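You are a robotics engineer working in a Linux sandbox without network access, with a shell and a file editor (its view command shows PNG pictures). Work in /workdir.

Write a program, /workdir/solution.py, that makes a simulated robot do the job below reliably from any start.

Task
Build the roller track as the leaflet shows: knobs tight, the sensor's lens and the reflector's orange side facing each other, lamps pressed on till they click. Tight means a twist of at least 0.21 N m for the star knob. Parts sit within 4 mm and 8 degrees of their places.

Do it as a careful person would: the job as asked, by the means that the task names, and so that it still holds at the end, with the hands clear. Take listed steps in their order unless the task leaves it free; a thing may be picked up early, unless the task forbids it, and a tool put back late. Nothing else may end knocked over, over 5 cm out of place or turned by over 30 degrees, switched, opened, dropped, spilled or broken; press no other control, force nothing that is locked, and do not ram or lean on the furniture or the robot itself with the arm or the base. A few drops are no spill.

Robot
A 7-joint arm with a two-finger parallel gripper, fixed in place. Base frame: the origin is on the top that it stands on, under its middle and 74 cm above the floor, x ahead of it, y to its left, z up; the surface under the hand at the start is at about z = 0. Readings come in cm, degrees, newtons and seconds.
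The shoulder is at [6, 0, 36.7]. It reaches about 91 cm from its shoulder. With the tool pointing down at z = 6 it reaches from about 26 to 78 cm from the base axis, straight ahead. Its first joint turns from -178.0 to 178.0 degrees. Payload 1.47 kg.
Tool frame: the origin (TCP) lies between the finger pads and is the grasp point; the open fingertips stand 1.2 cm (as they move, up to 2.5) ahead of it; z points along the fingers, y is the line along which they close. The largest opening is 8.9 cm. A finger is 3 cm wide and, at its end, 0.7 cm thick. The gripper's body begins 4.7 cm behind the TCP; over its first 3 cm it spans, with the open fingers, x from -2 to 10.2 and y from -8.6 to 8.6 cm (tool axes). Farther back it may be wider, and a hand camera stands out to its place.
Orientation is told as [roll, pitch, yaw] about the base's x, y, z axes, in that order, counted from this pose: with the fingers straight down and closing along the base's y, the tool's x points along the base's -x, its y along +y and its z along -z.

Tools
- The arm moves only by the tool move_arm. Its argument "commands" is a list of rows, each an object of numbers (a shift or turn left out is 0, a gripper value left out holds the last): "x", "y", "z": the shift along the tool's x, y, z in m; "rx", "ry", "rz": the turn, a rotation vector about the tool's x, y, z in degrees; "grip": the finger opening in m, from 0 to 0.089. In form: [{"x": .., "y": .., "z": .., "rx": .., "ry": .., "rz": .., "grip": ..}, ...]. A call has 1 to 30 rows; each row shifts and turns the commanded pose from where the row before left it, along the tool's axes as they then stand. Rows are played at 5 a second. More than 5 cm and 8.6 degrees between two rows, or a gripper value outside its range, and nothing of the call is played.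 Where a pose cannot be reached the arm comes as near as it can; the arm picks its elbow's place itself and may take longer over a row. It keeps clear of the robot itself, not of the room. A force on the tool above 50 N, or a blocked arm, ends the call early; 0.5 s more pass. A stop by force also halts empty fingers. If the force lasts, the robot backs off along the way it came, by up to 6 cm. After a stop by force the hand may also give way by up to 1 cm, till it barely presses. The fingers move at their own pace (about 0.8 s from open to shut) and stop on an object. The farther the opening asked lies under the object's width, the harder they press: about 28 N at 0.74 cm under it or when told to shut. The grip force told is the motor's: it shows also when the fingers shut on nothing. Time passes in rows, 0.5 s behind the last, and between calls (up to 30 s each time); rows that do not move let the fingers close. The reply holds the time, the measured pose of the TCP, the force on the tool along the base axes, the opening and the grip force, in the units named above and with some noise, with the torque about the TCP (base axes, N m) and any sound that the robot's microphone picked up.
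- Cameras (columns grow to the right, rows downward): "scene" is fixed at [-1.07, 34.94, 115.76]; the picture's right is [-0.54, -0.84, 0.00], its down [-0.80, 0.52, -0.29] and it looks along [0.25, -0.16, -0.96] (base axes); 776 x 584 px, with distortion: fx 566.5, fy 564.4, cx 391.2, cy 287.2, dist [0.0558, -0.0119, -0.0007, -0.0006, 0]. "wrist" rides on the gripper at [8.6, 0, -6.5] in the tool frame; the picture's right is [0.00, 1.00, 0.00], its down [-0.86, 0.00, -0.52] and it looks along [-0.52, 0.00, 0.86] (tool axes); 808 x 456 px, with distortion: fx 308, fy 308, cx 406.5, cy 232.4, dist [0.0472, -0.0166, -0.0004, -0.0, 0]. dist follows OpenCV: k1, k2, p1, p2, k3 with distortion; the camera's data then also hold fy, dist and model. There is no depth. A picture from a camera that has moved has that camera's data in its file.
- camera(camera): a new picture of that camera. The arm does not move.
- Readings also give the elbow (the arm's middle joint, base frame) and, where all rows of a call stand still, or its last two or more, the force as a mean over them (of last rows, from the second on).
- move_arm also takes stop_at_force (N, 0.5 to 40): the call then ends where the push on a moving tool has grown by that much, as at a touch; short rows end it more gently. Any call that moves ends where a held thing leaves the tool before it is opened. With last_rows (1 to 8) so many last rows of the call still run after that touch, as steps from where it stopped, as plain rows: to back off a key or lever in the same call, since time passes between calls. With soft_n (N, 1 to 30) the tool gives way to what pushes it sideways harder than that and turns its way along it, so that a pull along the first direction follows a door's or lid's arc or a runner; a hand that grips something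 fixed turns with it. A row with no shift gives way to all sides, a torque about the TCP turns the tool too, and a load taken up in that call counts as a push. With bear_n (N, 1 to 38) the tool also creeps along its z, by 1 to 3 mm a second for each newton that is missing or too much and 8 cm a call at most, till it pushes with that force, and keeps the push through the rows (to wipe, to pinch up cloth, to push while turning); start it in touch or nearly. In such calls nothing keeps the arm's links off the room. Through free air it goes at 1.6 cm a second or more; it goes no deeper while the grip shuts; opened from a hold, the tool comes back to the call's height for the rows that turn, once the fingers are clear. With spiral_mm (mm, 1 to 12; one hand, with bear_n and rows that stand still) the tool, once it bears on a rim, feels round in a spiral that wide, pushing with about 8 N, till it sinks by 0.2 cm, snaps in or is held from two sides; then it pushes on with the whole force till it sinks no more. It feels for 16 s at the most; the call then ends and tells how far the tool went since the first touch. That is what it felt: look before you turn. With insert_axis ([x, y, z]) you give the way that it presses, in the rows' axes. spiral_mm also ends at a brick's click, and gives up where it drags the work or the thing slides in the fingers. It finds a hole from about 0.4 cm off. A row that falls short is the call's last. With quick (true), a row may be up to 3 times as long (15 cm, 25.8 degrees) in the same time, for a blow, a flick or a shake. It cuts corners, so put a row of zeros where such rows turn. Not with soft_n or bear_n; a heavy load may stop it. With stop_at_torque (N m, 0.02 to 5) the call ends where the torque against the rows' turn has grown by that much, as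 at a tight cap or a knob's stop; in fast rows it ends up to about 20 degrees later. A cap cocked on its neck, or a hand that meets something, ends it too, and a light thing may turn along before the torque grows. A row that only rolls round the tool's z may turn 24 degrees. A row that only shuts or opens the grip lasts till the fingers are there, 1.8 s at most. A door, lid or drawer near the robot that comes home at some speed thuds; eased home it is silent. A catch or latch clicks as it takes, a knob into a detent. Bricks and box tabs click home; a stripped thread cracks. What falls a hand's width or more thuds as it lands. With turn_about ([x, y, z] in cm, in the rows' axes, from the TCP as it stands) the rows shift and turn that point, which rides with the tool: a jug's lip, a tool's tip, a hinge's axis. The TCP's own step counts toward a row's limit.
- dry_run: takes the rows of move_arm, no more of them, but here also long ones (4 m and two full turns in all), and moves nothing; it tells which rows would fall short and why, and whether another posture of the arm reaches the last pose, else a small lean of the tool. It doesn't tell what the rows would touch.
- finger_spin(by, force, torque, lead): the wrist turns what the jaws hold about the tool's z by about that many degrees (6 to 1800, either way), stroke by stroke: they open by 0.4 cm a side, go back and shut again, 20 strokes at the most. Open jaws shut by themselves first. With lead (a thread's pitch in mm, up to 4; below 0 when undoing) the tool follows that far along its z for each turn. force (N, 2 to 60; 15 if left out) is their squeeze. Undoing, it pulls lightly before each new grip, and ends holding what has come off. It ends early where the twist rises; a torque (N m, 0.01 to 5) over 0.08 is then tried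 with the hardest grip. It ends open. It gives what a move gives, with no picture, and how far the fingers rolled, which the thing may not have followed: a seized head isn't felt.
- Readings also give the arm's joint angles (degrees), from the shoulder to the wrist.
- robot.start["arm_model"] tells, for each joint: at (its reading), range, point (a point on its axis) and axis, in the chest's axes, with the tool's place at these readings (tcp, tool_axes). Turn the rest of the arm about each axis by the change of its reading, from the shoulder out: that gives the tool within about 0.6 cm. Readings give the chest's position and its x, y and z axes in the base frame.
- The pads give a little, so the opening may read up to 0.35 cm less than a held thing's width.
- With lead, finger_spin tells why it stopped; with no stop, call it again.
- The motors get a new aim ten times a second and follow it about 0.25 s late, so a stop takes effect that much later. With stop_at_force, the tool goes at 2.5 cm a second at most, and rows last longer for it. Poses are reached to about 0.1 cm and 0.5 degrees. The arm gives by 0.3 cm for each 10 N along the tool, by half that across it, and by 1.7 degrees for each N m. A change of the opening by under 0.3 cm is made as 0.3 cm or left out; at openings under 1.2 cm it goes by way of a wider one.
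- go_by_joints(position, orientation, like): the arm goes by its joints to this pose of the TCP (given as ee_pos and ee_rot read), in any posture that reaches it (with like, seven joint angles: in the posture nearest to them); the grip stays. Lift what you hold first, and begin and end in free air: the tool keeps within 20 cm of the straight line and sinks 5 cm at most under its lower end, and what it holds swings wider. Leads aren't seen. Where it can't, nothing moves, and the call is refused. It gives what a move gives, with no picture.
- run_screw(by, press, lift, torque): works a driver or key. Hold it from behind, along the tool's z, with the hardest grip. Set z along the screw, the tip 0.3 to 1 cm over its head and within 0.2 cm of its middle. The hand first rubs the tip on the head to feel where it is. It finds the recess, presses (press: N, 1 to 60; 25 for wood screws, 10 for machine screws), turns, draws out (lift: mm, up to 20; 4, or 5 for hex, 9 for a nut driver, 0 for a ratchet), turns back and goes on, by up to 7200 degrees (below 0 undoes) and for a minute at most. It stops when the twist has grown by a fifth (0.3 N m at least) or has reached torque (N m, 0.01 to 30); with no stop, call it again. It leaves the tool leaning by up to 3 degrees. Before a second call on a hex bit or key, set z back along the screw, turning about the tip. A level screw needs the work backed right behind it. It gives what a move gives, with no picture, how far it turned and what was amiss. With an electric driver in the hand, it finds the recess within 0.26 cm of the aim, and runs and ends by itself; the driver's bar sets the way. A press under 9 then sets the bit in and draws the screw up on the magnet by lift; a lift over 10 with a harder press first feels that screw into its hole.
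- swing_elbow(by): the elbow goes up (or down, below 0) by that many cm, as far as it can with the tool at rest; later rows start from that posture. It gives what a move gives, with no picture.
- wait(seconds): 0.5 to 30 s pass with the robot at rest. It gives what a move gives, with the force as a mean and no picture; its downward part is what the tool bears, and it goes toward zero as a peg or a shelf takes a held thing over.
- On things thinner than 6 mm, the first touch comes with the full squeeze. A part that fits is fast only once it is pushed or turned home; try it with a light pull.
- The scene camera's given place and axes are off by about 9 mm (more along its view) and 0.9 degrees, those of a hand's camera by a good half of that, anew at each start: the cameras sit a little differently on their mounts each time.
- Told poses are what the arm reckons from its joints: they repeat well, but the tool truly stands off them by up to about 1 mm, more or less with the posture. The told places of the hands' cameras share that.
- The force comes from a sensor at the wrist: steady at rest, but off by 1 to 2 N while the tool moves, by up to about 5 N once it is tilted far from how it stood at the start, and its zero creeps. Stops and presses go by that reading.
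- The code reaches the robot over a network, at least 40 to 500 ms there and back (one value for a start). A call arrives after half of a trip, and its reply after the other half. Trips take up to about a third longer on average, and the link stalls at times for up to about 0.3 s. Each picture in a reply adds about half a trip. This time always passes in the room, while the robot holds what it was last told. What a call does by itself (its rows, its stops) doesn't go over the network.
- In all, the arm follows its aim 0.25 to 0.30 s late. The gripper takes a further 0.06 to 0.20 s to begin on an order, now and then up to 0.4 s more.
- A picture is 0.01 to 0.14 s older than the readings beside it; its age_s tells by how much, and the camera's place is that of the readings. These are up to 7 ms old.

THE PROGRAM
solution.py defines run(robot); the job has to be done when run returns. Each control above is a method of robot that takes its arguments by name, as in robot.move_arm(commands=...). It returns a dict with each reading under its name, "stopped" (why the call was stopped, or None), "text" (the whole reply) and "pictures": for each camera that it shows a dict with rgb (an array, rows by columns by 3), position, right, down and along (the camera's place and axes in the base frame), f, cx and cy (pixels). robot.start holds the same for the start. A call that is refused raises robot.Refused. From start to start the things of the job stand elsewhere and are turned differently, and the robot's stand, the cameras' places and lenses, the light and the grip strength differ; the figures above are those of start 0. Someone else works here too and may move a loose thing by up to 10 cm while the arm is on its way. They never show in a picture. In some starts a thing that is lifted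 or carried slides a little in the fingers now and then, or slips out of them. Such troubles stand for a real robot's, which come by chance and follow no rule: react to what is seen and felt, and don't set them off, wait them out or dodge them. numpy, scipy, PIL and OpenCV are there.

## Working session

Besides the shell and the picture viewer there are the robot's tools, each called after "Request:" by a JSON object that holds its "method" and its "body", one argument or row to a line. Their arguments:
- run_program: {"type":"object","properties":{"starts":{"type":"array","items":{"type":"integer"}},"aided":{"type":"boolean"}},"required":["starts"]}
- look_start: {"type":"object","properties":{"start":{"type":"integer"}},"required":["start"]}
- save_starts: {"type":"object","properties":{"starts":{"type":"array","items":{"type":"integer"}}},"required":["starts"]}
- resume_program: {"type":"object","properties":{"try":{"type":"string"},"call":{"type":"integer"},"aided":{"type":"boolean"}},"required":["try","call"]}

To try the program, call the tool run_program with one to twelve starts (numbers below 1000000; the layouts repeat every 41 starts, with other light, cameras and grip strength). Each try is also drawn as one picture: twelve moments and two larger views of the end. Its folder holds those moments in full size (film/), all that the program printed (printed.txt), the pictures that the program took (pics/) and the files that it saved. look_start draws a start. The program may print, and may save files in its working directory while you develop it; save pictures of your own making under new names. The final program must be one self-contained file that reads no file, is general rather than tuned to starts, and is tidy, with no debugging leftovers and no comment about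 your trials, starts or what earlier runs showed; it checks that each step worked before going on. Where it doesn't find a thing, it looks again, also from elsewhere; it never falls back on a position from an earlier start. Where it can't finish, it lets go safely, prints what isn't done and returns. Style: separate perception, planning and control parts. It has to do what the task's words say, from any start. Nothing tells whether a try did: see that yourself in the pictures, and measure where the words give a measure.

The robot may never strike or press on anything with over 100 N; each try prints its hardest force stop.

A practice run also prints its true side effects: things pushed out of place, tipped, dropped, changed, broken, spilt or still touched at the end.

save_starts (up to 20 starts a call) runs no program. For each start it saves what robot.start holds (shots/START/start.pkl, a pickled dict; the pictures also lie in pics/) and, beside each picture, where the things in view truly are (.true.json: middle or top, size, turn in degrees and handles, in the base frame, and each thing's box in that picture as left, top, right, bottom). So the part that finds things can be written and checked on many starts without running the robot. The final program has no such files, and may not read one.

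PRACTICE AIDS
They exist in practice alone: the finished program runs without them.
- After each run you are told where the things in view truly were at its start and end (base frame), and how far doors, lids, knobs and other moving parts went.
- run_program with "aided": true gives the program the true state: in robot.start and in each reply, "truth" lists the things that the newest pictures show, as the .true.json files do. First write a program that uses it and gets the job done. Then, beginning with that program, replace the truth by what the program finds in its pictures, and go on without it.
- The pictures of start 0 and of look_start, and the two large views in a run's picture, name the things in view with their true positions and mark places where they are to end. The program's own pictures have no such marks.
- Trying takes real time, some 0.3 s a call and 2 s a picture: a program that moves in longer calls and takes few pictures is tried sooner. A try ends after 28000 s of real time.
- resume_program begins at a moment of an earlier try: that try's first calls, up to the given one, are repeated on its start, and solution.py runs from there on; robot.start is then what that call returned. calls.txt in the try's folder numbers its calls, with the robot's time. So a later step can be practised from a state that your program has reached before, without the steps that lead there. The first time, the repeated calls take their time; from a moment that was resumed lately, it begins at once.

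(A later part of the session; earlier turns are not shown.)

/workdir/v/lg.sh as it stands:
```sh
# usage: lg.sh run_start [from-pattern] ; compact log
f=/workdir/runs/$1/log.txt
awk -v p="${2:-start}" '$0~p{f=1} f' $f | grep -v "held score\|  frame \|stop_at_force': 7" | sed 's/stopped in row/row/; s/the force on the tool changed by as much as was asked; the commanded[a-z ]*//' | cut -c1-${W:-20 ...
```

```bash
cd /workdir; awk '/#56[0-9] /||/#57[0-4] /' runs/038_start123/log.txt | cut -c1-230; sed -n '564,574p' runs/038_start123/calls.txt; grep -n "def held_pose" -A32 src/f_scene.py; grep -h "held score" runs/03[4678]*/log.txt | awk '{gsub(/[\[\]]/," "); s=sqrt($7*$7+$8*$8+$9*$9); t=sqrt($11*$11+$12*$12+$13*$13); if($5>0.2 && (s>1.0||t>10)) print}' | head -60
```

```text
  1200 #560    refit approach end stop score 0.66 moved [0.03 0.61] err [ 0.03 -0.    0.08]
  1210 #564    grasped w 6.99
  1218 #568    held score 0.59 shift [ 0.16  0.01 -0.  ] turn [0.   1.64 0.16] err [-0.08  0.12  0.13]
  1224 #570    held score 0.59 shift [ 0.01  0.   -0.  ] turn [ 0. -0.  0.] err [-0.17 -0.27  0.06]
  1227 #572    held score 0.59 shift [-0.  0. -0.] turn [ 0.   -0.01 -0.02] err [-0.17 -0.22  0.02]
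  1231 #574        move_arm {'stop_at_force': 7} [ 5.   33.22  5.59] w 6.99 F [0.5, 2.5, 1.0] stopped in row 9: the force on the tool changed by as much as was asked; the commanded pos [] [] 
  1231 #574    lowered, above 0.16
564 1210.0 s move_arm
565 1214.5 s move_arm
566 1216.2 s go_by_joints
567 1218.0 s go_by_joints
568 1218.2 s camera
569 1224.1 s move_arm
570 1224.3 s camera
571 1227.4 s move_arm
572 1227.6 s camera
573 1228.9 s move_arm
574 1231.3 s move_arm
202:    def held_pose(self, part, grip, view):
203-        """Where a view shows the part in the fingers: the tool's pose in the part's axes, and a score.
204-
205-        The end stop is seen edge on: only its slide along its length is measured, and a swing if that is plain to see.
206-        """
207-        start, axes = view.tool @ inverse(grip.tool), view.tool[:3, :3]
208-        shift, turn, swing = ((0.6, 0.01, 0.01), 0.2, 0.4) if part.kind is END_STOP else ((0.6, 0.04, 0.4), 0.7, 8)
209-        place, score = near_or_far(
210-            fit(part.kind.shape, start, [view], self.solid(part), stiffness_of(shift, (turn, about_y, turn), axes), reaches,
211-                4.0, grip.point) for about_y, reaches in ((swing, (5, 3, 2, 2)), (8, (28, 18, 12, 8, 5, 3, 2, 2))))
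212-        return inverse(place) @ view.tool, score
213-
214-    def frame_in(self, view, spot, start, *hiding):
215-        """The frame's pose as a view has it about a spot. It differs from the known one by the arm's own error."""
216-        others = union([PEDESTAL, *hiding] + [part.solid() for part in self.parts if part.step])
217-        place, score = near_or_far(fit(FRAME, start, [view], others, stiffness_of((0.2, 0.2, 0.08), (0.1, 0.1, 0.15)), reaches,
218-                                       4.0, apply(inverse(self.frame), spot)) for reaches in ((5, 3, 2, 2), (12, 8, 5, 3, 2, 2)))
219-        return place if score > 0.2 else start
220-
221-    def register(self, view, spot, *hiding):
222-        """Takes the arm's own error out of a view of a spot near the frame."""
223-        if (np.abs(apply(inverse(self.frame), spot)[:2]) < (22, 30)).all():
224-            view.slack = difference(view.pose, self.frame @ inverse(self.frame_in(view, spot, self.frame, *hiding)) @ view.pose)
225-            view.update()
   841 #345    held score 0.8 shift   0.05  0.   -0.01  turn   -0.   -11.25  -0.09  err  -0.07  0.05 -0.01 
   923 #388    held score 0.84 shift  -0.07  0.   -0.25  turn   0.05 12.51  0.16  err   0.02 -0.08  0.02 
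   550 #254    held score 0.51 shift   0.05  0.01 -0.    turn   0.02 12.5   0.26  err   0.23  0.02 -0.5  
   808 #354    held score 0.52 shift   0.17 -0.01  0.    turn  -0.04 13.28 -0.21  err  -0.24  0.29  0.2  
```

```bash
cd /workdir; cat src/c_shapes.py; cat src/f_scene.py
```

```text
# ======================================================================================
# The shapes of the kit, its holders and the hand
# ======================================================================================

AMBER, BLUE, CYAN, YELLOW, ORANGE, RED, GREEN, WOOD, PAPER, BLACK, WHITE, METAL, PLAIN, BRIGHT, SHINY = range(-1, 14)

# The frame's x points to the lamp's side, its y from the end stop to the first roller.
FRAME_TOP = 6.2
ROLLER_SLOTS = 17.85 - 4.6 * np.arange(8)
STOP_SLOT = -18.52
STUDS = [(x, y) for x in (10.0, -10.0) for y in (15.2, -11.8)]
STUD_TOP = 7.3
SOCKET_X, SOCKET_Y = 12.55, -3.95
POST, POST_SEAT = (13.7, 6.0), 11.2
RAIL_PLATE = 0.3
RACK_SLOTS = 4.18 * np.arange(8) - 16.0
RACK_STOP, RACK_FLOOR, RACK_AXLE, RACK_TOP = 16.7, 0.8, 2.4, 3.0
BOARD_TOP = 1.2
PEGS = [(-12.0 + 7.5 * i, 3.0) for i in range(4)]
HOLDERS = [(-11.5, -3.0), (-4.5, -3.0)]
LAMP_HEIGHT = 3.5
KNOB_TORQUE, KNOB_LEAD = 0.3, 1.25
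LAMP_PUSHES, DRAG_PUSH = (28, 36), 5
WIDE = 8.9


def socket_shape(x, y, zs, paint):
    walls = []
    for side in (-1, 1):
        walls.append(box((x + side * 0.58, x + side * 1.25), around(y, 1.25), zs, paint))
        walls.append(box(around(x, 0.58), (y + side * 0.58, y + side * 1.25), zs, paint))
    return union(walls)


def frame_shape():
    pieces = []
    cuts = [-20.45, *around(STOP_SLOT, 0.28)]
    cuts += [edge for slot in ROLLER_SLOTS[::-1] for edge in around(slot, 0.6)] + [20.45]
    whole = around(0, 20.45)
    for side in (-1, 1):
        strip = (7.8 * side, 9.0 * side)
        pieces += [box(strip, cuts[i:i + 2], (5.0, FRAME_TOP), BLUE) for i in range(0, len(cuts), 2)]
        pieces += [box(strip, (cuts[2], 20.45), (3.7, 5.0), BLUE), box(strip, cuts[:2], (3.0, 5.0), BLUE),
                   box(strip, (cuts[2], -17.0), (3.0, 3.7), BLUE), box(strip, (-20.45, -17.0), (2.5, 3.0), BLUE),
                   box((9.0 * side, 11.3 * side), whole, (4.2, FRAME_TOP), BLUE),
                   box((9.0 * side, 9.8 * side), whole, (0.3, 4.2), BLUE),
                   box((9.0 * side, 12.0 * side), whole, (0.0, 0.3), BLUE),
                   socket_shape(SOCKET_X * side, SOCKET_Y, (3.7, FRAME_TOP), BLUE)]
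    pieces += [box((-9.0, 9.0), around(y, 0.97), (0.0, 2.15), METAL) for y in (-15.0, 0.0, 15.0)]
    pieces += [rod(0.3, (FRAME_TOP, STUD_TOP), METAL, stud) for stud in STUDS]
    pieces += [box((11.3, 15.6), around(POST[1], 2.0), (5.2, FRAME_TOP), BLUE),
               rod(0.75, (FRAME_TOP, 10.2), BLACK, POST), rod(1.86, (10.2, POST_SEAT), BLACK, POST),
               rod(0.9, (POST_SEAT, POST_SEAT + 0.65), BLACK, POST)]
    return union(pieces)


def rack_shape():
    cuts = [-18.0] + [edge for slot in RACK_SLOTS for edge in around(slot, 0.55)] + [RACK_STOP - 0.4]
    pieces = [box((-18.0, 18.1), (-9.45, 9.45), (0, RACK_FLOOR), WOOD)]
    for side in (-1, 1):
        wall = (7.65 * side, 9.45 * side)
        pieces += [box(cuts[i:i + 2], wall, (2.1, RACK_TOP), WOOD) for i in range(0, len(cuts), 2)]
        pieces += [box((cuts[0], cuts[-1]), wall, (RACK_FLOOR, 2.1), WOOD),
                   box((15.3, cuts[-1]), (4.9 * side, 7.65 * side), (RACK_FLOOR, RACK_TOP), WOOD),
                   box((17.1, 18.1), (4.9 * side, 9.45 * side), (RACK_FLOOR, RACK_TOP), WOOD)]
    return union(pieces)


def board_shape():
    pieces = [box((-15.0, 15.0), (-5.5, 5.5), (0, BOARD_TOP), WOOD)]
    pieces += [rod(0.27, (BOARD_TOP, 2.1), WOOD, peg) for peg in PEGS]
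    pieces += [socket_shape(x, y, (BOARD_TOP, 2.8), WOOD) for x, y in HOLDERS]
    return union(pieces)


def roller_shape(paint):
    return union([rod(1.25, (-7.15, 7.15), paint), rod(0.3, (-8.8, 8.8), METAL),
                  rod(1.22, (7.15, 7.3), BLACK), rod(1.22, (-7.3, -7.15), BLACK)])


def stop_shape():
    stripes = (-3.5, -2.45, -1.05, 1.05, 2.45, 3.5)
    return union([box((-0.2, 0.2), (-8.8, 8.8), stripes[i:i + 2], WHITE if i % 2 else RED) for i in range(5)])


def rail_shape():
    """The origin lies on the underside, midway between the holes; the wall is on the +x side."""
    holes = [rod(0.5, (-0.01, RAIL_PLATE + 0.01), PLAIN, (0, y)) for y in (-13.5, 13.5)]
    return union([box((-1.25, 1.95), (-18.7, 18.7), (0, RAIL_PLATE), YELLOW),
                  box((1.95, 2.25), (-18.7, 18.7), (0, 2.37), YELLOW), *holes])


def hand_tip(opening):
    """How far the fingertips stand ahead of the TCP."""
    return np.sqrt(5.5 ** 2 - (opening / 2 - 0.9) ** 2) - 3.0


def finger_shapes(opening, grow=0.0):
    """Each finger is a stair of blocks: half width, reach out from the pad's face, and distance behind the tip."""
    tip = hand_tip(opening)
    stair = ((1.55, 0, 0.65, 0, 4.0), (0.95, 0.65, 1.2, 0.8, 4.0), (1.4, 0.2, 1.65, 3.3, 7.0), (1.1, 1.65, 2.3, 4.3, 8.5),
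             (1.1, 2.3, 3.0, 4.95, 8.5), (1.1, 3.0, 4.8, 5.6, 8.5))
    return union([box(around(0, half + grow), (side * (opening / 2 + near - grow), side * (opening / 2 + far + grow)),
                      (tip - end, tip - start + grow), BLACK) for half, near, far, start, end in stair for side in (-1, 1)])


PALM = union([box((-2.0, 2.8), (-5.2, 5.2), (-7.7, -4.7), BLACK), box((-3.75, 3.75), (-5.2, 5.2), (-16.0, -7.7), WHITE),
              box((-5.8, -3.3), (-2.5, 2.5), (-12.0, -8.0), BLACK), box((7.2, 10.9), (-1.4, 1.4), (-10.0, -6.3), BLACK),
              box((3.75, 9.0), (-1.4, 1.4), (-16.0, -9.0), BLACK), box((-1.5, 1.5), (-6.5, -3.8), (-18.0, -15.0), BLACK),
              rod(4.0, (-25.0, -16.0), WHITE)])
FRAME, RACK, BOARD = frame_shape(), rack_shape(), board_shape()
MAST = (-11.0, 17.0)
PEDESTAL = union([box((-15.0, 13.9), (-13.1, 21.3), (6.7, 10.1), BLACK), rod(13.0, (0.0, 6.7), BLACK),
                  rod(4.0, (10.1, 120.0), BLACK, MAST)])
LEAFLET = (box((0.0, 0.3), (-21.0, 21.0), (0.0, 30.2), PAPER).at(pose((0, 0, 0.3), spin(1, 30)))
           + box((0.5, 17.0), (-21.0, 21.0), (0.0, 0.4), BLACK))
BENCH = np.array([42.0, 60.0])
WALL = box((41.5, 60.0), (-150.0, 150.0), (0.0, 200.0), PLAIN)


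class Kind:
    """A kind of part: its shape, the ways it can rest, and the paints by which it is spotted.

    A round part turns into itself about its own z, a two-ended one looks the same upside down; alike
    holds all such turns. A long part has a bar (half width, half length, heights of its middle) by which
    it is spotted, and lies along y in its rests. A mark is the paint that tells its front.
    """

    def __init__(self, name, count, shape, cues, rests, round_=False, two_ended=False, bar=None, mark=None):
        self.name, self.count, self.shape, self.cues = name, count, shape, cues
        self.round, self.bar, self.mark = round_, bar, mark
        low, high = shape.bounds
        self.middle, self.size = (low.min(0) + high.max(0)) / 2, high.max(0) - low.min(0)
        self.points, self.normals, self.paints = shape.skin(0.9 if bar else 0.55)
        core = np.r_[self.points, self.points - 0.6 * self.normals, self.points - 1.2 * self.normals]
        depths = -shape.distance(core)
        self.core, self.depths = core[depths > -0.02], depths[depths > -0.02]
        self.rests = [self.resting(rotation) for rotation in rests]
        spins = [turned(2, turn) for turn in range(0, 360, (4 if bar else 10) if round_ else 180 if two_ended else 360)]
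        self.alike = np.array(spins + [turn @ turned(0, 180) for turn in spins if two_ended])

    def resting(self, rotation):
        """The pose with these axes whose middle lies over the origin and whose foot is on the ground."""
        middle = rotation @ self.middle
        return pose((-middle[0], -middle[1], -self.foot(pose(rotation=rotation))), rotation)

    def foot(self, place):
        return self.shape.at(place).bounds[0][:, 2].min()


def head_on_stem(*head):
    return union([box(around(0, 0.48), around(0, 0.48), (0, 4.85), METAL), *head])


def lamp_shape(paint, top):
    return union([rod(1.86, (0, 0.8), BLACK), rod(1.84, (0.8, LAMP_HEIGHT), paint), top])


UPRIGHT, LYING, UPSIDE_DOWN = np.eye(3), spin(0, 90), spin(0, 180)
ON_A_SIDE = [LYING @ spin(2, turn) for turn in (0, 90, 180, 270)]

STEEL_ROLLER = Kind('steel roller', 6, roller_shape(METAL), [SHINY], [LYING], True, True, (1.25, 7.3, (1.25, 2.4, 4.5, 7.0)))
BRAKE_ROLLER = Kind('brake roller', 2, roller_shape(ORANGE), [ORANGE], [LYING], True, True, (1.25, 7.2, (1.25, 2.4, 4.5, 7.0)))
END_STOP = Kind('end stop', 1, stop_shape(), [RED], [UPRIGHT, spin(1, 90)], False, True, (0.6, 8.8, (0.4, 4.3, 7.0)))
RAIL = Kind('guide rail', 2, rail_shape(), [YELLOW], [UPRIGHT, spin(1, 90), spin(1, 212)], bar=(1.7, 18.7, (0.8, 4.0, 7.5)))
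KNOB = Kind('star knob', 4, rod(0.81, (0, 2.58), BLACK) + rod(1.48, (2.58, 3.87), BLACK), [BLACK],
            [UPRIGHT, LYING, UPSIDE_DOWN], True)
SENSOR = Kind('sensor', 1, head_on_stem(box(around(0, 1.06), around(0, 0.98), (4.85, 8.0), CYAN),
                                        rod(0.6, (1.06, 1.2), RED).at(pose((0, 0, 6.4), spin(1, 90)))),
              [CYAN], [UPRIGHT, *ON_A_SIDE, UPSIDE_DOWN], mark=RED)
REFLECTOR = Kind('reflector', 1, head_on_stem(box(around(0, 0.57), around(0, 1.58), (4.85, 8.0), WHITE),
                                              box((0.57, 0.61), around(0, 1.4), (5.02, 7.82), AMBER)),
                 [BRIGHT, ORANGE], [UPRIGHT, *ON_A_SIDE, UPSIDE_DOWN], mark=AMBER)
GREEN_LAMP = Kind('green lamp', 1, lamp_shape(GREEN, rod(0.9, (LAMP_HEIGHT, LAMP_HEIGHT + 0.6), BLACK)), [GREEN],
                  [UPRIGHT, LYING, UPSIDE_DOWN], True)
RED_LAMP = Kind('red lamp', 1, lamp_shape(RED, rod(1.86, (LAMP_HEIGHT, LAMP_HEIGHT + 0.15), BLACK)), [RED],
                [UPRIGHT, LYING, UPSIDE_DOWN], True)
KINDS = [RAIL, BRAKE_ROLLER, END_STOP, STEEL_ROLLER, GREEN_LAMP, SENSOR, RED_LAMP, REFLECTOR, KNOB]


class Step:
    """A step of the leaflet: where a part goes in the frame's axes, and how it is fixed there.

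    The part first meets the frame entry cm above its place; the hand may lean by so many degrees.
    """

    def __init__(self, name, kind, position, rotation, entry, lean, fixing='laid'):
        self.name, self.kind, self.place = name, kind, pose(position, rotation)
        self.entry, self.lean, self.fixing = entry, lean, fixing


def leaflet_steps():
    steps = [Step(f'roller {i + 1}', STEEL_ROLLER if i < 6 else BRAKE_ROLLER, (0, y, 5.3), spin(1, 90), 1.2, 42)
             for i, y in enumerate(ROLLER_SLOTS)]
    steps.append(Step('end stop', END_STOP, (0, STOP_SLOT, 6.5), spin(2, 90), 3.2, 42))
    steps += [Step(f'{side} guide rail', RAIL, (x, 1.7, FRAME_TOP), spin(2, turn), 1.1, 42)
              for side, x, turn in (('far', 10, 180), ('near', -10, 0))]
    steps += [Step(f'star knob {i + 1}', KNOB, (x, y, FRAME_TOP + RAIL_PLATE), UPRIGHT, 0.8, 1, 'screwed')
              for i, (x, y) in enumerate(STUDS)]
    return steps + [Step('reflector', REFLECTOR, (SOCKET_X, SOCKET_Y, 4.2), spin(2, 180), 2.0, 42),
                    Step('sensor', SENSOR, (-SOCKET_X, SOCKET_Y, 4.2), UPRIGHT, 2.0, 42),
                    Step('green lamp', GREEN_LAMP, (*POST, POST_SEAT), UPRIGHT, 0.65, 1, 'clicked'),
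                    Step('red lamp', RED_LAMP, (*POST, POST_SEAT + LAMP_HEIGHT + 0.1), UPRIGHT, 0.6, 1, 'clicked')]


STEPS = leaflet_steps()
TRACK = union([step.kind.shape.at(step.place) for step in STEPS])


# ======================================================================================
# Perception: what is known to be where
# ======================================================================================

RESTING, PERCHED = stiffness_of((1, 1, 0.06), (1, 1, 10)), stiffness_of((0.5, 0.5, 0.6), 3)


class Part:
    def __init__(self, kind, place, score):
        self.kind, self.pose, self.score = kind, place, score
        self.step = None
        self.front_known = kind.mark is None
        self.verified = self.trusted = self.clear = self.handled = False

    def solid(self):
        return self.kind.shape.at(self.pose)

    def middle(self):
        return apply(self.pose, self.kind.middle)


def facing(kind, place, views, former=None):
    """The pose turned about the stem so that the mark is where the views show it, else as it was; and whether that is known."""
    front = (kind.paints == kind.mark) & (kind.normals[:, 0] > 0.9)
    options = [place @ turned(2, turn) for turn in range(0, 360, 90 if kind is SENSOR else 180)]
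    votes = np.zeros(len(options))
    for (i, option), view in itertools.product(enumerate(options), views):
        points = apply(option, kind.points[front])
        weight, marked = view.testimony(points, kind.mark)
        plain = view.likeness(kind.shape.paint[1], view.project(points))
        votes[i] += np.mean(weight * ramp(unit(view.eye - points) @ option[:3, 0], 0.1, 0.5) * (0.65 * marked - 0.35 * plain))
    second, first = np.sort(votes)[-2:]
    if first - second < 0.15 and former is not None:
        return min(options, key=lambda option: apart(option, former)[1]), True
    return options[votes.argmax()], first - second > 0.15


def misfit(step, place, frame):
    """How far (cm, degrees) a part's pose is from its place in the track."""
    kind, goal = step.kind, frame @ step.place
    far = length(apply(place, kind.middle) - apply(goal, kind.middle))
    if kind.round:
        turn = angle_between(place[:3, 2], goal[:3, 2])
        return far, min(turn, 180 - turn) if kind.bar else turn
    return far, min(apart(place, goal @ turn)[1] for turn in kind.alike)


def sits(step, place, frame):
    far, turn = misfit(step, place, frame)
    return far < 0.35 and turn < 6


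def near_or_far(fits):
    """Of a fit close to what was expected and one that looked farther: the first, unless the second is plainly better."""
    near, far = fits
    return near if near[1] > far[1] - 0.05 else far


def recorded(records, kind, place, reach):
    """How many of some records, each a kind and a spot, are about a part with this pose."""
    return sum(other is kind and length(spot - apply(place, kind.middle)) < reach for other, spot in records)


class Scene:
    """The frame, the furniture and the parts, as the pictures have shown them.

    Blanks record where a closer look found nothing. Doubts record where one view did not bear a part out;
    a part that is then found there again is trusted.
    """

    def __init__(self, frame):
        self.frame = frame
        self.backdrop = self.furniture = FRAME.at(frame) + PEDESTAL
        self.rack = None
        self.parts = []
        self.blanks, self.doubts = [], []

    def solid(self, *without):
        return union([self.furniture] + [part.solid() for part in self.parts if part not in without])

    def obstacles(self, *without):
        return self.solid(*without) + WALL.at(self.frame)

    def loose(self, kind=None):
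        return [part for part in self.parts if part.step is None and kind in (None, part.kind)]

    def fitted(self, step):
        return next((part for part in self.parts if part.step is step), None)

    def missing(self, kind):
        return kind.count - sum(part.kind is kind for part in self.parts)

    def prepare(self, views, *without):
        fitted = [part.solid() for part in self.parts if part.step and part not in without]
        for view in views:
            view.learn_backdrop(union([self.backdrop] + fitted))

    def find_furniture(self, views):
        self.backdrop = union([FRAME.at(self.frame), PEDESTAL, LEAFLET.at(find_leaflet(self.frame, views))])
        self.prepare(views)
        plot = Plot(self.frame, *(BENCH - 2))
        wood = plot.evidence(views, WOOD, 1.0)
        laden = ndimage.grey_closing(np.maximum(wood, plot.evidence(views, ORANGE, 1.8)), 9)
        rack = find_holder(RACK, 18, 9.45, laden, plot, views, self.backdrop, END_STOP)
        if self.rack is not None and apart(rack, self.rack)[0] < 3:
            rack = fit(RACK, self.rack, nearest_views(views, rack[:3, 3], 4), self.backdrop, FLAT, (12, 8, 5, 3, 2), gap=6.0)[0]
        self.rack = rack
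        wood *= RACK.at(self.rack).distance(plot.points(0.5)) > 2
        board = find_holder(BOARD, 15, 5.5, wood, plot, views, self.backdrop)
        self.furniture = union([self.backdrop, RACK.at(self.rack), BOARD.at(board)])

    def search(self, views, forgotten, spot=None, guesses=resting_guesses):
        """Drops some parts, then looks for all that are missing: closely about a spot, or on the whole bench."""
        self.parts = [part for part in self.parts if part not in forgotten]
        self.prepare(views)
        plot = Plot(self.frame, *(BENCH - 2)) if spot is None else Plot(pose(spot * (1, 1, 0)), 30, 30)
        closely = spot is not None or guesses is tumbled_guesses

        def former(kind, place):
            middle = apply(place, kind.middle)
            return [old for old in forgotten if old.kind is kind and length(old.middle() - middle) < 0.6]

        def merit(kind, place, score, known):
            """What a find is worth. One at a spot that was found blank needs strong evidence, unless it keeps coming up."""
            blanks, familiar = recorded(self.blanks, kind, place, 3), any(old.verified for old in former(kind, place))
            if closely:
                score = min(score, DOUBTFUL + 1.6 * (novelty(kind, place, views, known) - 0.04))
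            least = DOUBTFUL if blanks > 1 or familiar else SURE if blanks else 0.42 if closely else DOUBTFUL
            return score * (score > least)

        for kind in filter(self.missing, KINDS):
            hints = [part.pose for part in forgotten if part.kind is kind] + rack_places(kind, self.rack)
            hints += [self.frame @ step.place for step in STEPS if step.kind is kind]
            for place, score in find_parts(kind, self.missing(kind), plot, views, self.solid(), hints, guesses, merit):
                part = Part(kind, place, score)
                if not part.front_known:
                    self.make_out(part, views, next((old.pose for old in former(kind, place) if old.front_known), None))
                close = spot is not None and length(part.middle() - spot) < 15
                plain = kind.mark is None or (part.front_known and part.pose[2, 2] > 0.99)
                part.verified = close or (plain and part.score > SURE)
                part.trusted = recorded(self.doubts, kind, part.pose, 0.4) > 0
                self.parts.append(part)

    def find_anew(self, parts, views, spot):
        """Looks for some parts about a spot, at rest or else tumbled anyhow; tells whether they were found."""
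        former = list(self.parts)
        if parts:
            self.search(views, parts, spot)
        unsure = [part for part in self.parts if part not in former and part.score < SURE]
        if unsure or any(self.missing(part.kind) for part in parts):
            self.search(views, unsure, spot, tumbled_guesses)
        return not any(self.missing(part.kind) for part in parts)

    def displaced(self, views):
        """The fitted parts that close and clear views do not show in their places; a tight knob stays where it is."""
        found = []
        for part in (part for part in self.parts if part.step and part.step.fixing != 'screwed'):
            good = [view for view in views if length(view.eye - part.middle()) < 31 and self.exposure(part, view) > 0.65]
            if len(good) > 2:
                self.prepare(good, part)
                if part.kind.mark is not None:
                    part.pose = facing(part.kind, part.pose, good, part.pose)[0]
                (_, there), (place, nearby) = (judged(part.kind, part.pose, good, self.solid(part), stiffness, (4, 3, 2))
                                               for stiffness in (stiffness_of(0.05, 0.3), loose(part.kind, part.pose)))
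                moved = there < 0.6 * nearby and not sits(part.step, place, self.frame)
                if nearby < 0.28 or moved or not sits(part.step, part.pose, self.frame):
                    found.append(part)
        return found

    def make_out(self, part, views, former):
        """Settles which way a newly found part faces."""
        place, part.front_known = facing(part.kind, part.pose, views, former)
        part.pose = judged(part.kind, place, nearest_views(views, part.middle(), 5), self.solid(part), RESTING, (3, 2, 2))[0]

    def exposure(self, part, view):
        """The share of a part's near side that a view can show."""
        points = apply(part.pose, part.kind.points)
        points = points[((view.eye - points) * (part.kind.normals @ part.pose[:3, :3].T)).sum(1) > 0][::2]
        depth = (self.solid(part) + view.fingers()).cast(view.eye, unit(points - view.eye))[0]
        return np.mean(view.shows(view.project(points)) & (depth > length(points - view.eye) - 0.3))

    def refitted(self, part, view):
        """A resting part's pose and score by one close view."""
        return near_or_far(judged(part.kind, part.pose, [view], self.solid(part), RESTING, reaches)
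                           for reaches in ((4, 3, 2, 2), (12, 8, 5, 3, 2, 2)))

    def as_left(self, part, view):
        """The pose and score of a part that was just let go; a rail may have stayed perched on a stud."""
        resting = self.refitted(part, view)
        if part.kind is not RAIL:
            return resting
        return near_or_far((resting, judged(RAIL, resting[0], [view], self.solid(part), PERCHED, (8, 5, 3, 2, 2))))

    def strays(self, view, target):
        """The loose parts about a target that a view does not show where they were."""
        near = [part for part in self.loose() if part is not target and not part.trusted
                and part.solid().distance(target.middle()[None], 20)[0] < 16 and self.exposure(part, view) > 0.6]
        return [part for part in near if self.refitted(part, view)[1] < 0.2]

    def held_pose(self, part, grip, view):
        """Where a view shows the part in the fingers: the tool's pose in the part's axes, and a score.

        The end stop is seen edge on: only its slide along its length is measured, and a swing if that is plain to see.
        """
        start, axes = view.tool @ inverse(grip.tool), view.tool[:3, :3]
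        shift, turn, swing = ((0.6, 0.01, 0.01), 0.2, 0.4) if part.kind is END_STOP else ((0.6, 0.04, 0.4), 0.7, 8)
        place, score = near_or_far(
            fit(part.kind.shape, start, [view], self.solid(part), stiffness_of(shift, (turn, about_y, turn), axes), reaches,
                4.0, grip.point) for about_y, reaches in ((swing, (5, 3, 2, 2)), (8, (28, 18, 12, 8, 5, 3, 2, 2))))
        return inverse(place) @ view.tool, score

    def frame_in(self, view, spot, start, *hiding):
        """The frame's pose as a view has it about a spot. It differs from the known one by the arm's own error."""
        others = union([PEDESTAL, *hiding] + [part.solid() for part in self.parts if part.step])
        place, score = near_or_far(fit(FRAME, start, [view], others, stiffness_of((0.2, 0.2, 0.08), (0.1, 0.1, 0.15)), reaches,
                                       4.0, apply(inverse(self.frame), spot)) for reaches in ((5, 3, 2, 2), (12, 8, 5, 3, 2, 2)))
        return place if score > 0.2 else start

    def register(self, view, spot, *hiding):
        """Takes the arm's own error out of a view of a spot near the frame."""
        if (np.abs(apply(inverse(self.frame), spot)[:2]) < (22, 30)).all():
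            view.slack = difference(view.pose, self.frame @ inverse(self.frame_in(view, spot, self.frame, *hiding)) @ view.pose)
            view.update()
```

```bash
cd /workdir; for s in 125 127 131 135 139 144; do echo "=== $s"; W=150 bash v/lg.sh 038_start$s "FAULT" | grep -v "refit\|look_again\|ADVANCE\|grasped\|lowered" | head -24; done
```

```text
=== 125
   547 #254    FAULT injected end stop [21.29 11.27 19.85]
   548 #255        move_arm {} [21.3  11.21 19.8 ] w 2.4 F [-0.4, 0.5, -0.2] None ['heard: thud'] [] 
   551 #257  SETBACK the end stop slipped out of the fingers  []
   571 #270    search 5 views cpu 5.3 [('end stop', [17.9, 12.2, 0.2], 0.0, 0.74)]  []
   571 #270   MOVE SHOVE top=True end stop at [17.9 12.2  0.2] by [0.2 4.5 0. ] lean 10 cost 1.9
   616 #276        move_arm {'bear_n': 5, 'soft_n': 3} [18.21 12.23  2.87] w 0.0 F [-0.8, -0.3, 6.0] None [] [] .9, -70.4] elbow: [27.2, 9.62, 55.2] j
   620 #277        move_arm {'bear_n': 5, 'soft_n': 12} [18.54 16.92  2.85] w 0.0 F [-1.0, -3.1, 6.5] None [] [] 5] elbow: [27.39, 11.4, 54.0] joints 
   643 #291    search 5 views cpu 0.98 [('end stop', [18.2, 16.8, 0.2], -0.0, 0.74)]  []
   643 #291   planned True cpu 29.19
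   643 #291   MOVE SHOVE top=True end stop at [18.2 16.8  0.2] by [-3.   0.1  0. ] lean 0 cost 1.5
   688 #297        move_arm {'bear_n': 5, 'soft_n': 3} [18.24 16.85  2.84] w 0.0 F [-2.4, -1.1, 4.5] None [] []  -145.3] elbow: [26.11, 11.11, 55.61] 
   692 #298        move_arm {'bear_n': 5, 'soft_n': 12} [14.91 16.98  2.85] w 0.0 F [2.0, -0.6, 3.6] None [] []  -142.4] elbow: [24.81, 11.22, 56.91] 
   721 #316    search 5 views cpu 6.49 [('end stop', [16.6, 16.7, 0.2], -0.0, 0.71)]  []
   721 #316   MOVE end stop at [16.6 16.7  0.2] -> [-9. 34.  5.] lean 25,56 cost 10.7,1.6,13.3 op 7.8,8.8 ways 2
   754 #327        go_by_joints {} [ 9.05 29.2  12.14] w 1.88 F [-4.6, 5.3, -0.8] the held thing left the tool; the commanded pose is now the measured
   754 #327  SETBACK the end stop slipped out of the fingers  []
   772 #340    search 5 views cpu 3.37 [('end stop', [12.8, 22.7, 2.4], -0.06, 0.7)]  []
   772 #340   MOVE end stop at [12.8 22.7  2.4] -> [-9. 34.  5.] lean 4,53 cost 5.4,0.5,12.7 op 8.8,8.2 ways 4
   836 #361        move_arm {'bear_n': 10, 'spiral_mm': 4} [-8.99 36.86  5.47] w 7.0 F [0.8, 1.3, 5.3] None [] [] bout the tool's z of: [170.0, -220.0
   842 #364  SETBACK the end stop does not sit as it should  [('end stop', array([-8.7, 34. ,  5. ]))]
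   860 #377    search 5 views cpu 4.31 [] MISSING ['end stop']
   860 #377    search 5 views cpu 6.33 [('end stop', [-6.3, 33.1, 2.3], 0.05, 0.74)]  []
   860 #377   MOVE end stop at [-6.3 33.1  2.3] -> [-13.  34.   5.] lean 8,52 cost 4.0,0.2,13.4 op 8.8,7.8 ways 2
   901 #390        move_arm {'stop_at_force': 10} [-13.17  34.01  11.44] w 7.0 F [2.9, 2.5, -1.0] row 22: the arm was blocked (hand on something outsi
=== 127
   510 #276    FAULT injected end stop [16.42  2.99 21.32]
   515 #279  SETBACK the end stop slipped out of the fingers  []
   538 #298    search 5 views cpu 5.77 [('end stop', [16.5, 5.2, 0.5], 0.0, 0.73)]  []
   538 #298   MOVE SHOVE top=True end stop at [16.5  5.2  0.5] by [7.2 7.  0. ] lean 18 cost 3.6
   583 #305        move_arm {'bear_n': 5, 'soft_n': 3} [16.14  9.61  3.31] w 0.0 F [-0.2, 0.8, 5.4] None [] []  -57.6] elbow: [27.19, -8.79, 55.7] joi
   589 #306        move_arm {'bear_n': 5, 'soft_n': 12} [16.35 18.38  3.13] w 0.0 F [-2.2, -2.0, 6.0] None [] [] 9, -51.1] elbow: [29.8, -6.7, 53.3] j
   591 #307        move_arm {'bear_n': 5, 'soft_n': 12} [16.15 20.12  3.11] w 0.0 F [-2.4, -1.3, 8.3] None [] [] -49.9] elbow: [30.2, -6.19, 52.9] joi
   615 #325    search 5 views cpu 1.0 [('end stop', [16.7, 15.4, 0.2], -0.0, 0.77)]  []
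   615 #325   MOVE SHOVE top=True end stop at [16.7 15.4  0.2] by [2.1 2.2 0. ] lean 0 cost 1.5
   659 #332        move_arm {'bear_n': 5, 'soft_n': 3} [16.8  15.49  2.8 ] w 0.0 F [-1.1, 0.7, 4.2] None [] [] , -66.9] elbow: [26.6, -8.1, 56.59] joi
   662 #333        move_arm {'bear_n': 5, 'soft_n': 12} [16.79 18.87  2.81] w 0.0 F [-2.1, -2.0, 4.5] None [] [] -63.2] elbow: [27.62, -6.89, 56.01] j
   681 #347    search 5 views cpu 1.02 [('end stop', [16.8, 18.6, 0.2], -0.0, 0.77)]  []
   681 #347   MOVE end stop at [16.8 18.6  0.2] -> [-23.  36.   5.] lean 0,52 cost 8.2,2.7,12.4 op 8.8,8.8 ways 2
   709 #358  SETBACK the end stop is caught  [('end stop', array([16.8, 18.7,  0.6]))]
   728 #372    search 5 views cpu 0.86 [('end stop', [16.8, 18.7, 0.2], 0.0, 0.75)]  []
   728 #372   MOVE end stop at [16.8 18.7  0.2] -> [-23.  36.   5.] lean 0,52 cost 8.2,6.3,12.4 op 8.8,8.8 ways 2
   755 #383  SETBACK the end stop is caught  [('end stop', array([16.9, 18.6,  0.4]))]
   773 #397    search 5 views cpu 0.96 [('end stop', [16.9, 18.7, 0.2], -0.0, 0.78)]  []
   773 #397   MOVE end stop at [16.9 18.7  0.2] -> [-19.  36.   5.] lean 25,56 cost 10.7,1.6,13.3 op 8.8,8.8 ways 2
   800 #410        move_arm {'stop_at_force': 10} [-20.63  37.27  14.28] w 3.93 F [0.1, -1.7, -0.8] row 9: the held thing left the tool; the commanded
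   800 #410  SETBACK the end stop did not get to its place  []
   802 #411   set_down
   820 #416  SETBACK the end stop was left where the hand was  [('end stop', array([-11.8,  39.1,   7.1]))]
   834 #428    search 5 views cpu 4.33 [] MISSING ['end stop']
=== 131
   493 #207    FAULT injected end stop [21.98 17.99 26.15]
   495 #208        move_arm {} [22.08 18.03 26.14] w 2.4 F [0.3, -0.3, -0.1] None ['heard: thud'] [] 
   498 #210  SETBACK the end stop slipped out of the fingers  []
   522 #225    search 5 views cpu 4.33 [('end stop', [15.7, 16.0, 0.2], 0.0, 0.81)]  []
   522 #225   MOVE SHOVE top=True end stop at [15.7 16.   0.2] by [-0.   2.5  0. ] lean 0 cost 2.5
   567 #231        move_arm {'bear_n': 5, 'soft_n': 3} [15.87 16.09  2.82] w 0.0 F [-1.4, -0.9, 6.1] None [] [] elbow: [24.91, 15.09, 53.99] joints al
   570 #232        move_arm {'bear_n': 5, 'soft_n': 12} [15.89 18.89  2.84] w 0.0 F [-0.6, -3.5, 6.2] None [] []  elbow: [24.9, 16.33, 52.91] joints a
   598 #247    search 5 views cpu 0.97 [('end stop', [15.8, 18.7, 0.2], -0.0, 0.81)]  []
   598 #247   MOVE SHOVE top=True end stop at [15.8 18.7  0.2] by [-3.  0.  0.] lean 0 cost 2.8
   643 #253        move_arm {'bear_n': 5, 'soft_n': 3} [15.79 23.91  2.87] w 0.0 F [-0.6, -0.5, 4.7] None [] []  elbow: [24.4, 18.48, 51.09] joints al
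   646 #254        move_arm {'bear_n': 5, 'soft_n': 12} [12.39 23.88  2.85] w 0.0 F [2.0, -1.4, 6.0] None [] [] ] elbow: [22.99, 18.6, 52.6] joints al
   672 #268    search 5 views cpu 3.77 [('end stop', [15.5, 18.8, 0.2], 0.0, 0.69)]  []
   672 #268   MOVE SHOVE top=True end stop at [15.5 18.8  0.2] by [ 0.4 -3.   0. ] lean 18 cost 2.3
   718 #274        move_arm {'bear_n': 5, 'soft_n': 3} [15.73 18.53  3.17] w 0.0 F [-2.5, -0.9, 7.2] None [] [] 2] elbow: [25.6, 19.0, 48.7] joints al
   721 #275        move_arm {'bear_n': 5, 'soft_n': 12} [16.19 15.13  3.19] w 0.0 F [-0.6, 1.4, 4.6] None [] []  129.6] elbow: [25.7, 17.69, 50.19] jo
   744 #288    search 5 views cpu 0.98 [('end stop', [16.1, 15.6, 0.2], -0.0, 0.71)]  []
   744 #288   MOVE SHOVE top=True end stop at [16.1 15.6  0.2] by [-0.3  2.5  0. ] lean 0 cost 2.5
   789 #294        move_arm {'bear_n': 5, 'soft_n': 3} [15.95 15.64  2.88] w 0.0 F [-1.3, -1.5, 4.7] None [] [] ] elbow: [24.7, 15.0, 54.39] joints al
   792 #295        move_arm {'bear_n': 5, 'soft_n': 12} [15.66 18.49  2.88] w 0.0 F [0.4, -1.6, 4.9] None [] [] ] elbow: [24.5, 16.21, 53.5] joints al
   819 #309    search 5 views cpu 1.05 [('end stop', [15.7, 18.3, 0.2], 0.0, 0.75)]  []
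   819 #309   MOVE SHOVE top=True end stop at [15.7 18.3  0.2] by [ 0.4 -3.   0. ] lean 0 cost 2.5
   866 #316        move_arm {'bear_n': 5, 'soft_n': 3} [15.84 18.31  2.85] w 0.0 F [-0.2, -0.5, 5.2] None [] [] ] elbow: [24.3, 16.5, 53.41] joints al
   870 #317        move_arm {'bear_n': 5, 'soft_n': 12} [16.28 15.13  2.88] w 0.0 F [0.0, 2.3, 4.1] None [] []  elbow: [24.71, 14.9, 54.37] joints all
   899 #334    search 5 views cpu 1.11 [('end stop', [16.3, 15.2, 0.2], -0.0, 0.72)]  []
=== 135
   592 #280    FAULT injected end stop [  7.11 -12.59  20.66]
   594 #281        move_arm {} [  7.1  -12.64  20.64] w 2.42 F [0.3, -0.2, -0.1] None ['heard: thud'] [] 
   598 #283  SETBACK the end stop slipped out of the fingers  []
   616 #295    search 4 views cpu 6.1 [] MISSING ['end stop']
   616 #295    search 4 views cpu 17.41 [] MISSING ['end stop']
   616 #295  SURVEY
   674 #322    search 12 views cpu 26.45 [('guide rail', [-33.2, 33.1, 1.2], 1.0, 0.78), ('guide rail', [1.8, -32.0, 1.3], 0.99, 0.6), ('green lamp', 
   727 #336    search 16 views cpu 5.18 [('guide rail', [1.8, -31.9, 1.2], 1.0, 0.74)] MISSING ['end stop']
   751 #349    search 16 views cpu 2.54 [('green lamp', [-6.5, -45.2, 3.2], 1.0, 0.58)] MISSING ['end stop']
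   776 #365    search 17 views cpu 3.86 [('reflector', [-0.9, -42.6, 5.2], 1.0, 0.66)] MISSING ['end stop']
   776 #365    search 12 views cpu 12.2 [('end stop', [2.3, -12.6, 5.8], 0.36, 0.68)]  []
   776 #365   planned False cpu 6.28
   776 #365  SURVEY
   843 #394    search 12 views cpu 5.22 [('guide rail', [-33.2, 33.1, 1.2], 1.0, 0.79), ('guide rail', [1.8, -32.0, 1.4], 0.99, 0.69), ('end stop', [2
   843 #394    search 12 views cpu 0.44 []  []
   843 #394   planned False cpu 6.64
   843 #394  SURVEY
   903 #423    search 12 views cpu 10.3 [('guide rail', [-33.2, 33.1, 1.2], 1.0, 0.82), ('guide rail', [1.8, -32.0, 1.3], 0.99, 0.65), ('end stop', [2
   939 #436    search 17 views cpu 2.14 [('green lamp', [-6.5, -45.2, 3.2], 1.0, 0.51), ('reflector', [-0.9, -42.6, 5.2], 1.0, 0.68)]  []
   939 #436    search 12 views cpu 0.48 []  []
   939 #436   planned False cpu 6.93
   939 #436  SURVEY
   996 #466    search 12 views cpu 2.46 [('guide rail', [-33.2, 33.1, 1.2], 1.0, 0.74), ('guide rail', [1.8, -32.0, 1.4], 0.99, 0.68), ('end stop', [2
  1015 #475    search 16 views cpu 2.29 [('green lamp', [-6.5, -45.2, 3.2], 1.0, 0.55)]  []
=== 139
   513 #274    FAULT injected end stop [  1.26 -17.78  17.37]
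   518 #277  SETBACK the end stop slipped out of the fingers  []
   534 #290    search 4 views cpu 6.64 [] MISSING ['end stop']
   534 #290    search 4 views cpu 4.88 [('end stop', [2.0, -17.4, 7.2], 0.89, 0.76)]  []
   534 #290   MOVE end stop at [  2.  -17.4   7.2] -> end stop lean 15,12 cost 0.0,2.6,0.4 op 1.6,2.2 ways 2
   608 #325  CAP
   612 #326  END frame [32.61  9.    0.01] -0.04
=== 144
   473 #259    FAULT injected end stop [11.18  9.44 20.34]
   475 #260        move_arm {} [11.2   9.46 20.39] w 2.4 F [-0.2, -0.4, 0.1] None ['heard: thud'] [] 
   478 #262  SETBACK the end stop slipped out of the fingers  []
   502 #282    search 5 views cpu 4.16 [] MISSING ['end stop']
   502 #282    search 5 views cpu 13.63 [('end stop', [14.6, 11.6, 7.5], -0.83, 0.58)]  []
   502 #282   MOVE end stop at [14.6 11.6  7.5] -> end stop lean 14,25 cost 0.5,2.9,3.2 op 2.2,2.2 ways 2
   582 #316  CAP
   586 #317  END frame [32.52 14.02  0.01] 0.02
```

```bash
cd /workdir; ls probes; grep -l "pickle.load" probes/*; sed -n 1,46p dev.py; cat v/t34.py; grep -n "def aligning" -A10 src/b_geometry.py; grep -n "def rack_places" -A14 src/e_finding.py; grep -n "def resting_guesses" -A60 src/e_finding.py
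```

```text
fault.py
p_hops.py
p_hops2.py
p_hops3.py
p_lamp.py
par.py
shove.py
stock.py
stopdrop.py
"""dev helpers: from dev import * gives all of src"""
import glob as _g, pickle, json, sys, os, time
for _f in sorted(_g.glob('/workdir/src/*.py')):
    exec(compile(open(_f).read(),_f,'exec'),globals())
from mont import mont
np.set_printoptions(precision=2,suppress=True,linewidth=170)
def loadpic(f):
    c=json.load(open(f.replace('.png','.json')));c['rgb']=cv2.imread(f)[:,:,::-1];return c
def draw(view,solids,im=None,s=1,gain=1.6,blockers=None,col=(0,255,0),sp=2.0):
    if im is None:
        im=cv2.convertScaleAbs(np.ascontiguousarray(view.rgb[:,:,::-1]),alpha=gain); im=cv2.resize(im,None,fx=s,fy=s,interpolation=cv2.INTER_CUBIC)
    for so in solids:
        c=Contour(so,view,blockers,sp)
        for u in c.pixels:
            x,y=int(round((u[0]+.5)*s-.5)),int(round((u[1]+.5)*s-.5))
            im[max(y,0):y+1+(s>1),max(x,0):x+1+(s>1)]=col
    return im
def cropat(view,im,P,s,r):
    u=view.project(np.array(P,float))*s;M=np.array([[1,0,r-round(u[0])],[0,1,r-round(u[1])]],float)
    return cv2.warpAffine(im,M,(2*r,2*r))
def loadsurvey(f):
    s=pickle.load(open(f,'rb'));cam=Camera();views=[]
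    for v in s['views']:
        p=dict(v['pic']);p['rgb']=cv2.imdecode(np.frombuffer(p['rgb'],np.uint8),1)
        w=View(p,cam,opening=v['opening']);w.tool=w.told@inverse(s['seat']);w.tag=v['tag'];views.append(w)
    cam.balance([w.rgb for w in views]);return cam,views
def ortho(views,F,z=0,xr=(-50,50),yr=(-75,75),res=.2):
    xs=np.arange(xr[1],xr[0],-res);ys=np.arange(yr[1],yr[0],-res)
    P=apply(F,np.stack(np.meshgrid(xs,ys,[z],indexing='ij'),-1)[:,:,0]);acc=np.zeros(P.shape);best=np.full(P.shape[:2],1e9)
    for v in views:
        u=v.project(P);d=np.linalg.norm(P-v.eye,axis=-1);ok=v.shows(u)&((u[...,1]<290)|(abs(u[...,0]-404)<110));d[~ok]=1e9
        m=d<best;acc[m]=sample(v.image(),u)[m];best=np.minimum(best,d)
    return np.ascontiguousarray(np.clip(acc[:,:,::-1]*140,0,255).astype(np.uint8))
NS=(1,3,4,5,6,8,9,12,19,22,26,28)
def survey(n):
    d=pickle.load(open(f'/workdir/data/s{n}.pkl','rb'));cam=Camera();cam.mount,cam.grey,cam.calibrated=d['mount'],d['grey'],True;views=[]
    for w in d['views']:
        v=View(dict(rgb=cv2.imdecode(np.frombuffer(w['rgb'],np.uint8),1),right=X,down=Y,along=Z,position=X,f=w['focal'][0],fy=w['focal'][1],cx=w['middle'][0],cy=w['middle'][1],dist=w['bend']),cam,w['tool'],w['opening'])
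        v.told,v.slack=w['told'],w['slack'];v.update();views.append(v)
    return d['frame'],views
def truths(n):
    out={}
    for f in _g.glob(f'/workdir/shots/{n}/pics/*.true.json'):
        for t in json.load(open(f))['things']: out[(t['name'],tuple(t['centre']))]=t
    return list(out.values())
KN={k.name:k for k in KINDS}
from dev import *
def show(m,sc):
    if not m: return print(None)
    F=inverse(sc.frame);ln=lambda T:int(angle_between(T[:3,2],-Z))
    if isinstance(m,Shove): return print('SHOVE',m.part.kind.name,m.on_top,m.place[:3,3]-m.part.pose[:3,3],m.pick.cost)
    print(m.part.kind.name,apply(F,m.drop.place[:3,3]),m.step and m.step.name,ln(m.pick.tool),ln(m.drop.tool),np.round([m.grip.cost,m.pick.cost,m.drop.cost],1),m.drop.opening,m.drop.loaded_joints.round())
if __name__=='__main__':
  for run,c in (('037_start84',301),('037_start84',478),('037_start84',508),('037_start95',272),('037_start95',420),('033_start16',448)):
    d,sc=loadstate(run,c,'advance');pl=Planner(sc);pl.failures=d.get('failures',[]);t=time.time()
    print(run,c,end=' ');show(pl.next_move(STEPS[8]),sc);print('   cpu',time.time()-t)
96:def aligning(a, b):
97-    """The smallest rotation that takes direction a to direction b."""
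98-    axis = np.cross(a, b)
99-    return Rotation.from_rotvec(unit(axis) * np.arctan2(length(axis), a @ b)).as_matrix()
100-
101-
102-class Solid:
103-    """A union of painted boxes and cylinders; a cylinder's axis is its own z."""
104-
105-    def __init__(self, round_, centre, axes, half, paint):
106-        self.round, self.centre, self.axes, self.half, self.paint = round_, centre, axes, half, paint
408:def rack_places(kind, rack):
409-    """Where the rack can hold parts of a kind."""
410-    if kind is END_STOP:
411-        return [rack @ pose((RACK_STOP, 0, RACK_FLOOR + 3.5))]
412-    return [rack @ pose((x, 0, RACK_AXLE), LYING) for x in RACK_SLOTS if kind in (STEEL_ROLLER, BRAKE_ROLLER)]
157:def resting_guesses(kind, clue, views, known):
158-    """Poses in which a part may rest level at a clue: the best shift of each rest and turn."""
159-    spot, groups = clue[:3, 3], []
160-    below = spot[2] + 0.5 - known.cast(spot + 0.5 * Z, -Z[None])[0][0]
161-    steps = np.arange(-1.2, 1.3, 0.6)
162-    shifts = [(x, y, 0) for x in steps for y in ([0] if kind.bar else steps)]
163-    for rest in kind.rests:
164-        if kind.bar:
165-            turns, hub = (0,) if kind.round else (0, 180), np.zeros(3)
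166-            floors = {0.0, max(0.0, spot[2] - apply(rest, kind.middle)[2])}
167-        else:
168-            turns = (0,) if kind.round and abs(rest[2, 2]) > 0.99 else range(0, 360, 20)
169-            floors, hub = {0.0, round(max(below, 0.0), 1)}, apply(rest, kind.middle if kind.round else 6.4 * Z) * (1, 1, 0)
170-        for floor, turn in itertools.product(floors, turns):
171-            base = pose(spot * (1, 1, 0) + floor * Z, clue[:3, :3] @ spin(2, turn))
172-            groups.append([base @ shifted(rest, shift - hub) for shift in shifts])
173-    groups = np.array(groups)
174-    gains = agreement(kind, groups.reshape(-1, 4, 4), views, 3)[0].reshape(groups.shape[:2])
175-    return groups[np.arange(len(groups)), gains.argmax(1)]
176-
177-
178-def tumbled_guesses(kind, clue, views, known):
179-    """Poses in any attitude at a clue, bred in separate families from random ones by how well they suit the views."""
180-    chance, families, brood, extent = np.random.default_rng(0), 12, 90, kind.size.max()
181-    count, thinning = families * brood, len(kind.points) // 100 + 1
182-    turns = Rotation.from_quat(chance.normal(size=(count, 4)))
183-    if kind.bar:
184-        rolls = np.c_[chance.normal(0, 12, count), chance.uniform(0, 360, count), 180 * chance.integers(2, size=count)]
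185-        turns = Rotation.from_matrix(clue[:3, :3] @ spin(0, rolls[:, 0]) @ spin(2, rolls[:, 2]) @ spin(1, rolls[:, 1])
186-                                     @ kind.rests[0][:3, :3])
187-    middles = clue[:3, 3] + chance.normal(0, 0.5 + extent / 20, (count, 3))
188-    for spread in (1.0, 0.7, 0.5, 0.35, 0.25, 0.15, 0.1, 0.0):
189-        places = np.tile(np.eye(4), (count, 1, 1))
190-        places[:, :3, :3], places[:, :3, 3] = turns.as_matrix(), middles - turns.apply(kind.middle)
191-        points = places[:, None, :3, 3] + kind.points[::3 * thinning] @ np.swapaxes(places[:, :3, :3], 1, 2)
192-        sunk = np.maximum(-np.minimum(known.distance(points, 0.1), points[..., 2]), 0).sum(1)
193-        merit = agreement(kind, places, views, thinning)[0] - 3 * sunk
194-        best = merit.reshape(families, brood).argmax(1) + brood * np.arange(families)
195-        parents, noise = np.repeat(best, brood), spread * chance.normal(size=(count, 6)) * chance.random((count, 1)) * 2
196-        noise[::brood] = 0
197-        middles = middles[parents] + noise[:, :3] * (0.4 + extent / 25)
198-        turns = turns[parents] * Rotation.from_rotvec(noise[:, 3:] * np.minimum(2.4 / np.sqrt(kind.size @ (1 - np.eye(3)) ** 2), 0.5) / 2)
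199-    return places[best]
200-
201-
202-def upright_about_axis(kind, place):
203-    """The like pose of a round part whose x points up as far as it can."""
204-    if not kind.round or abs(place[2, 2]) > 0.95:
205-        return place
206-    return place @ turned(2, heading(place[2, :2]))
207-
208-
209-def loose(kind, place):
210-    return stiffness_of(1.5, (20, 20, 0.1 if kind.round else 20), place[:3, :3])
211-
212-
213-def judged(kind, place, views, known, stiffness, reaches=(6, 4, 3, 2, 2)):
214-    """A part's pose fitted to the views, and how well they bear it out (0 to 1)."""
215-    place, edges = fit(kind.shape, place, views, known, stiffness, reaches, 4.0 if kind.bar else 2.5, kind.middle)
216-    paints = agreement(kind, place[None], views)[1][0]
217-    sunk = max(-kind.foot(place), (kind.depths - known.distance(apply(place, kind.core), 2.0)).max())
```

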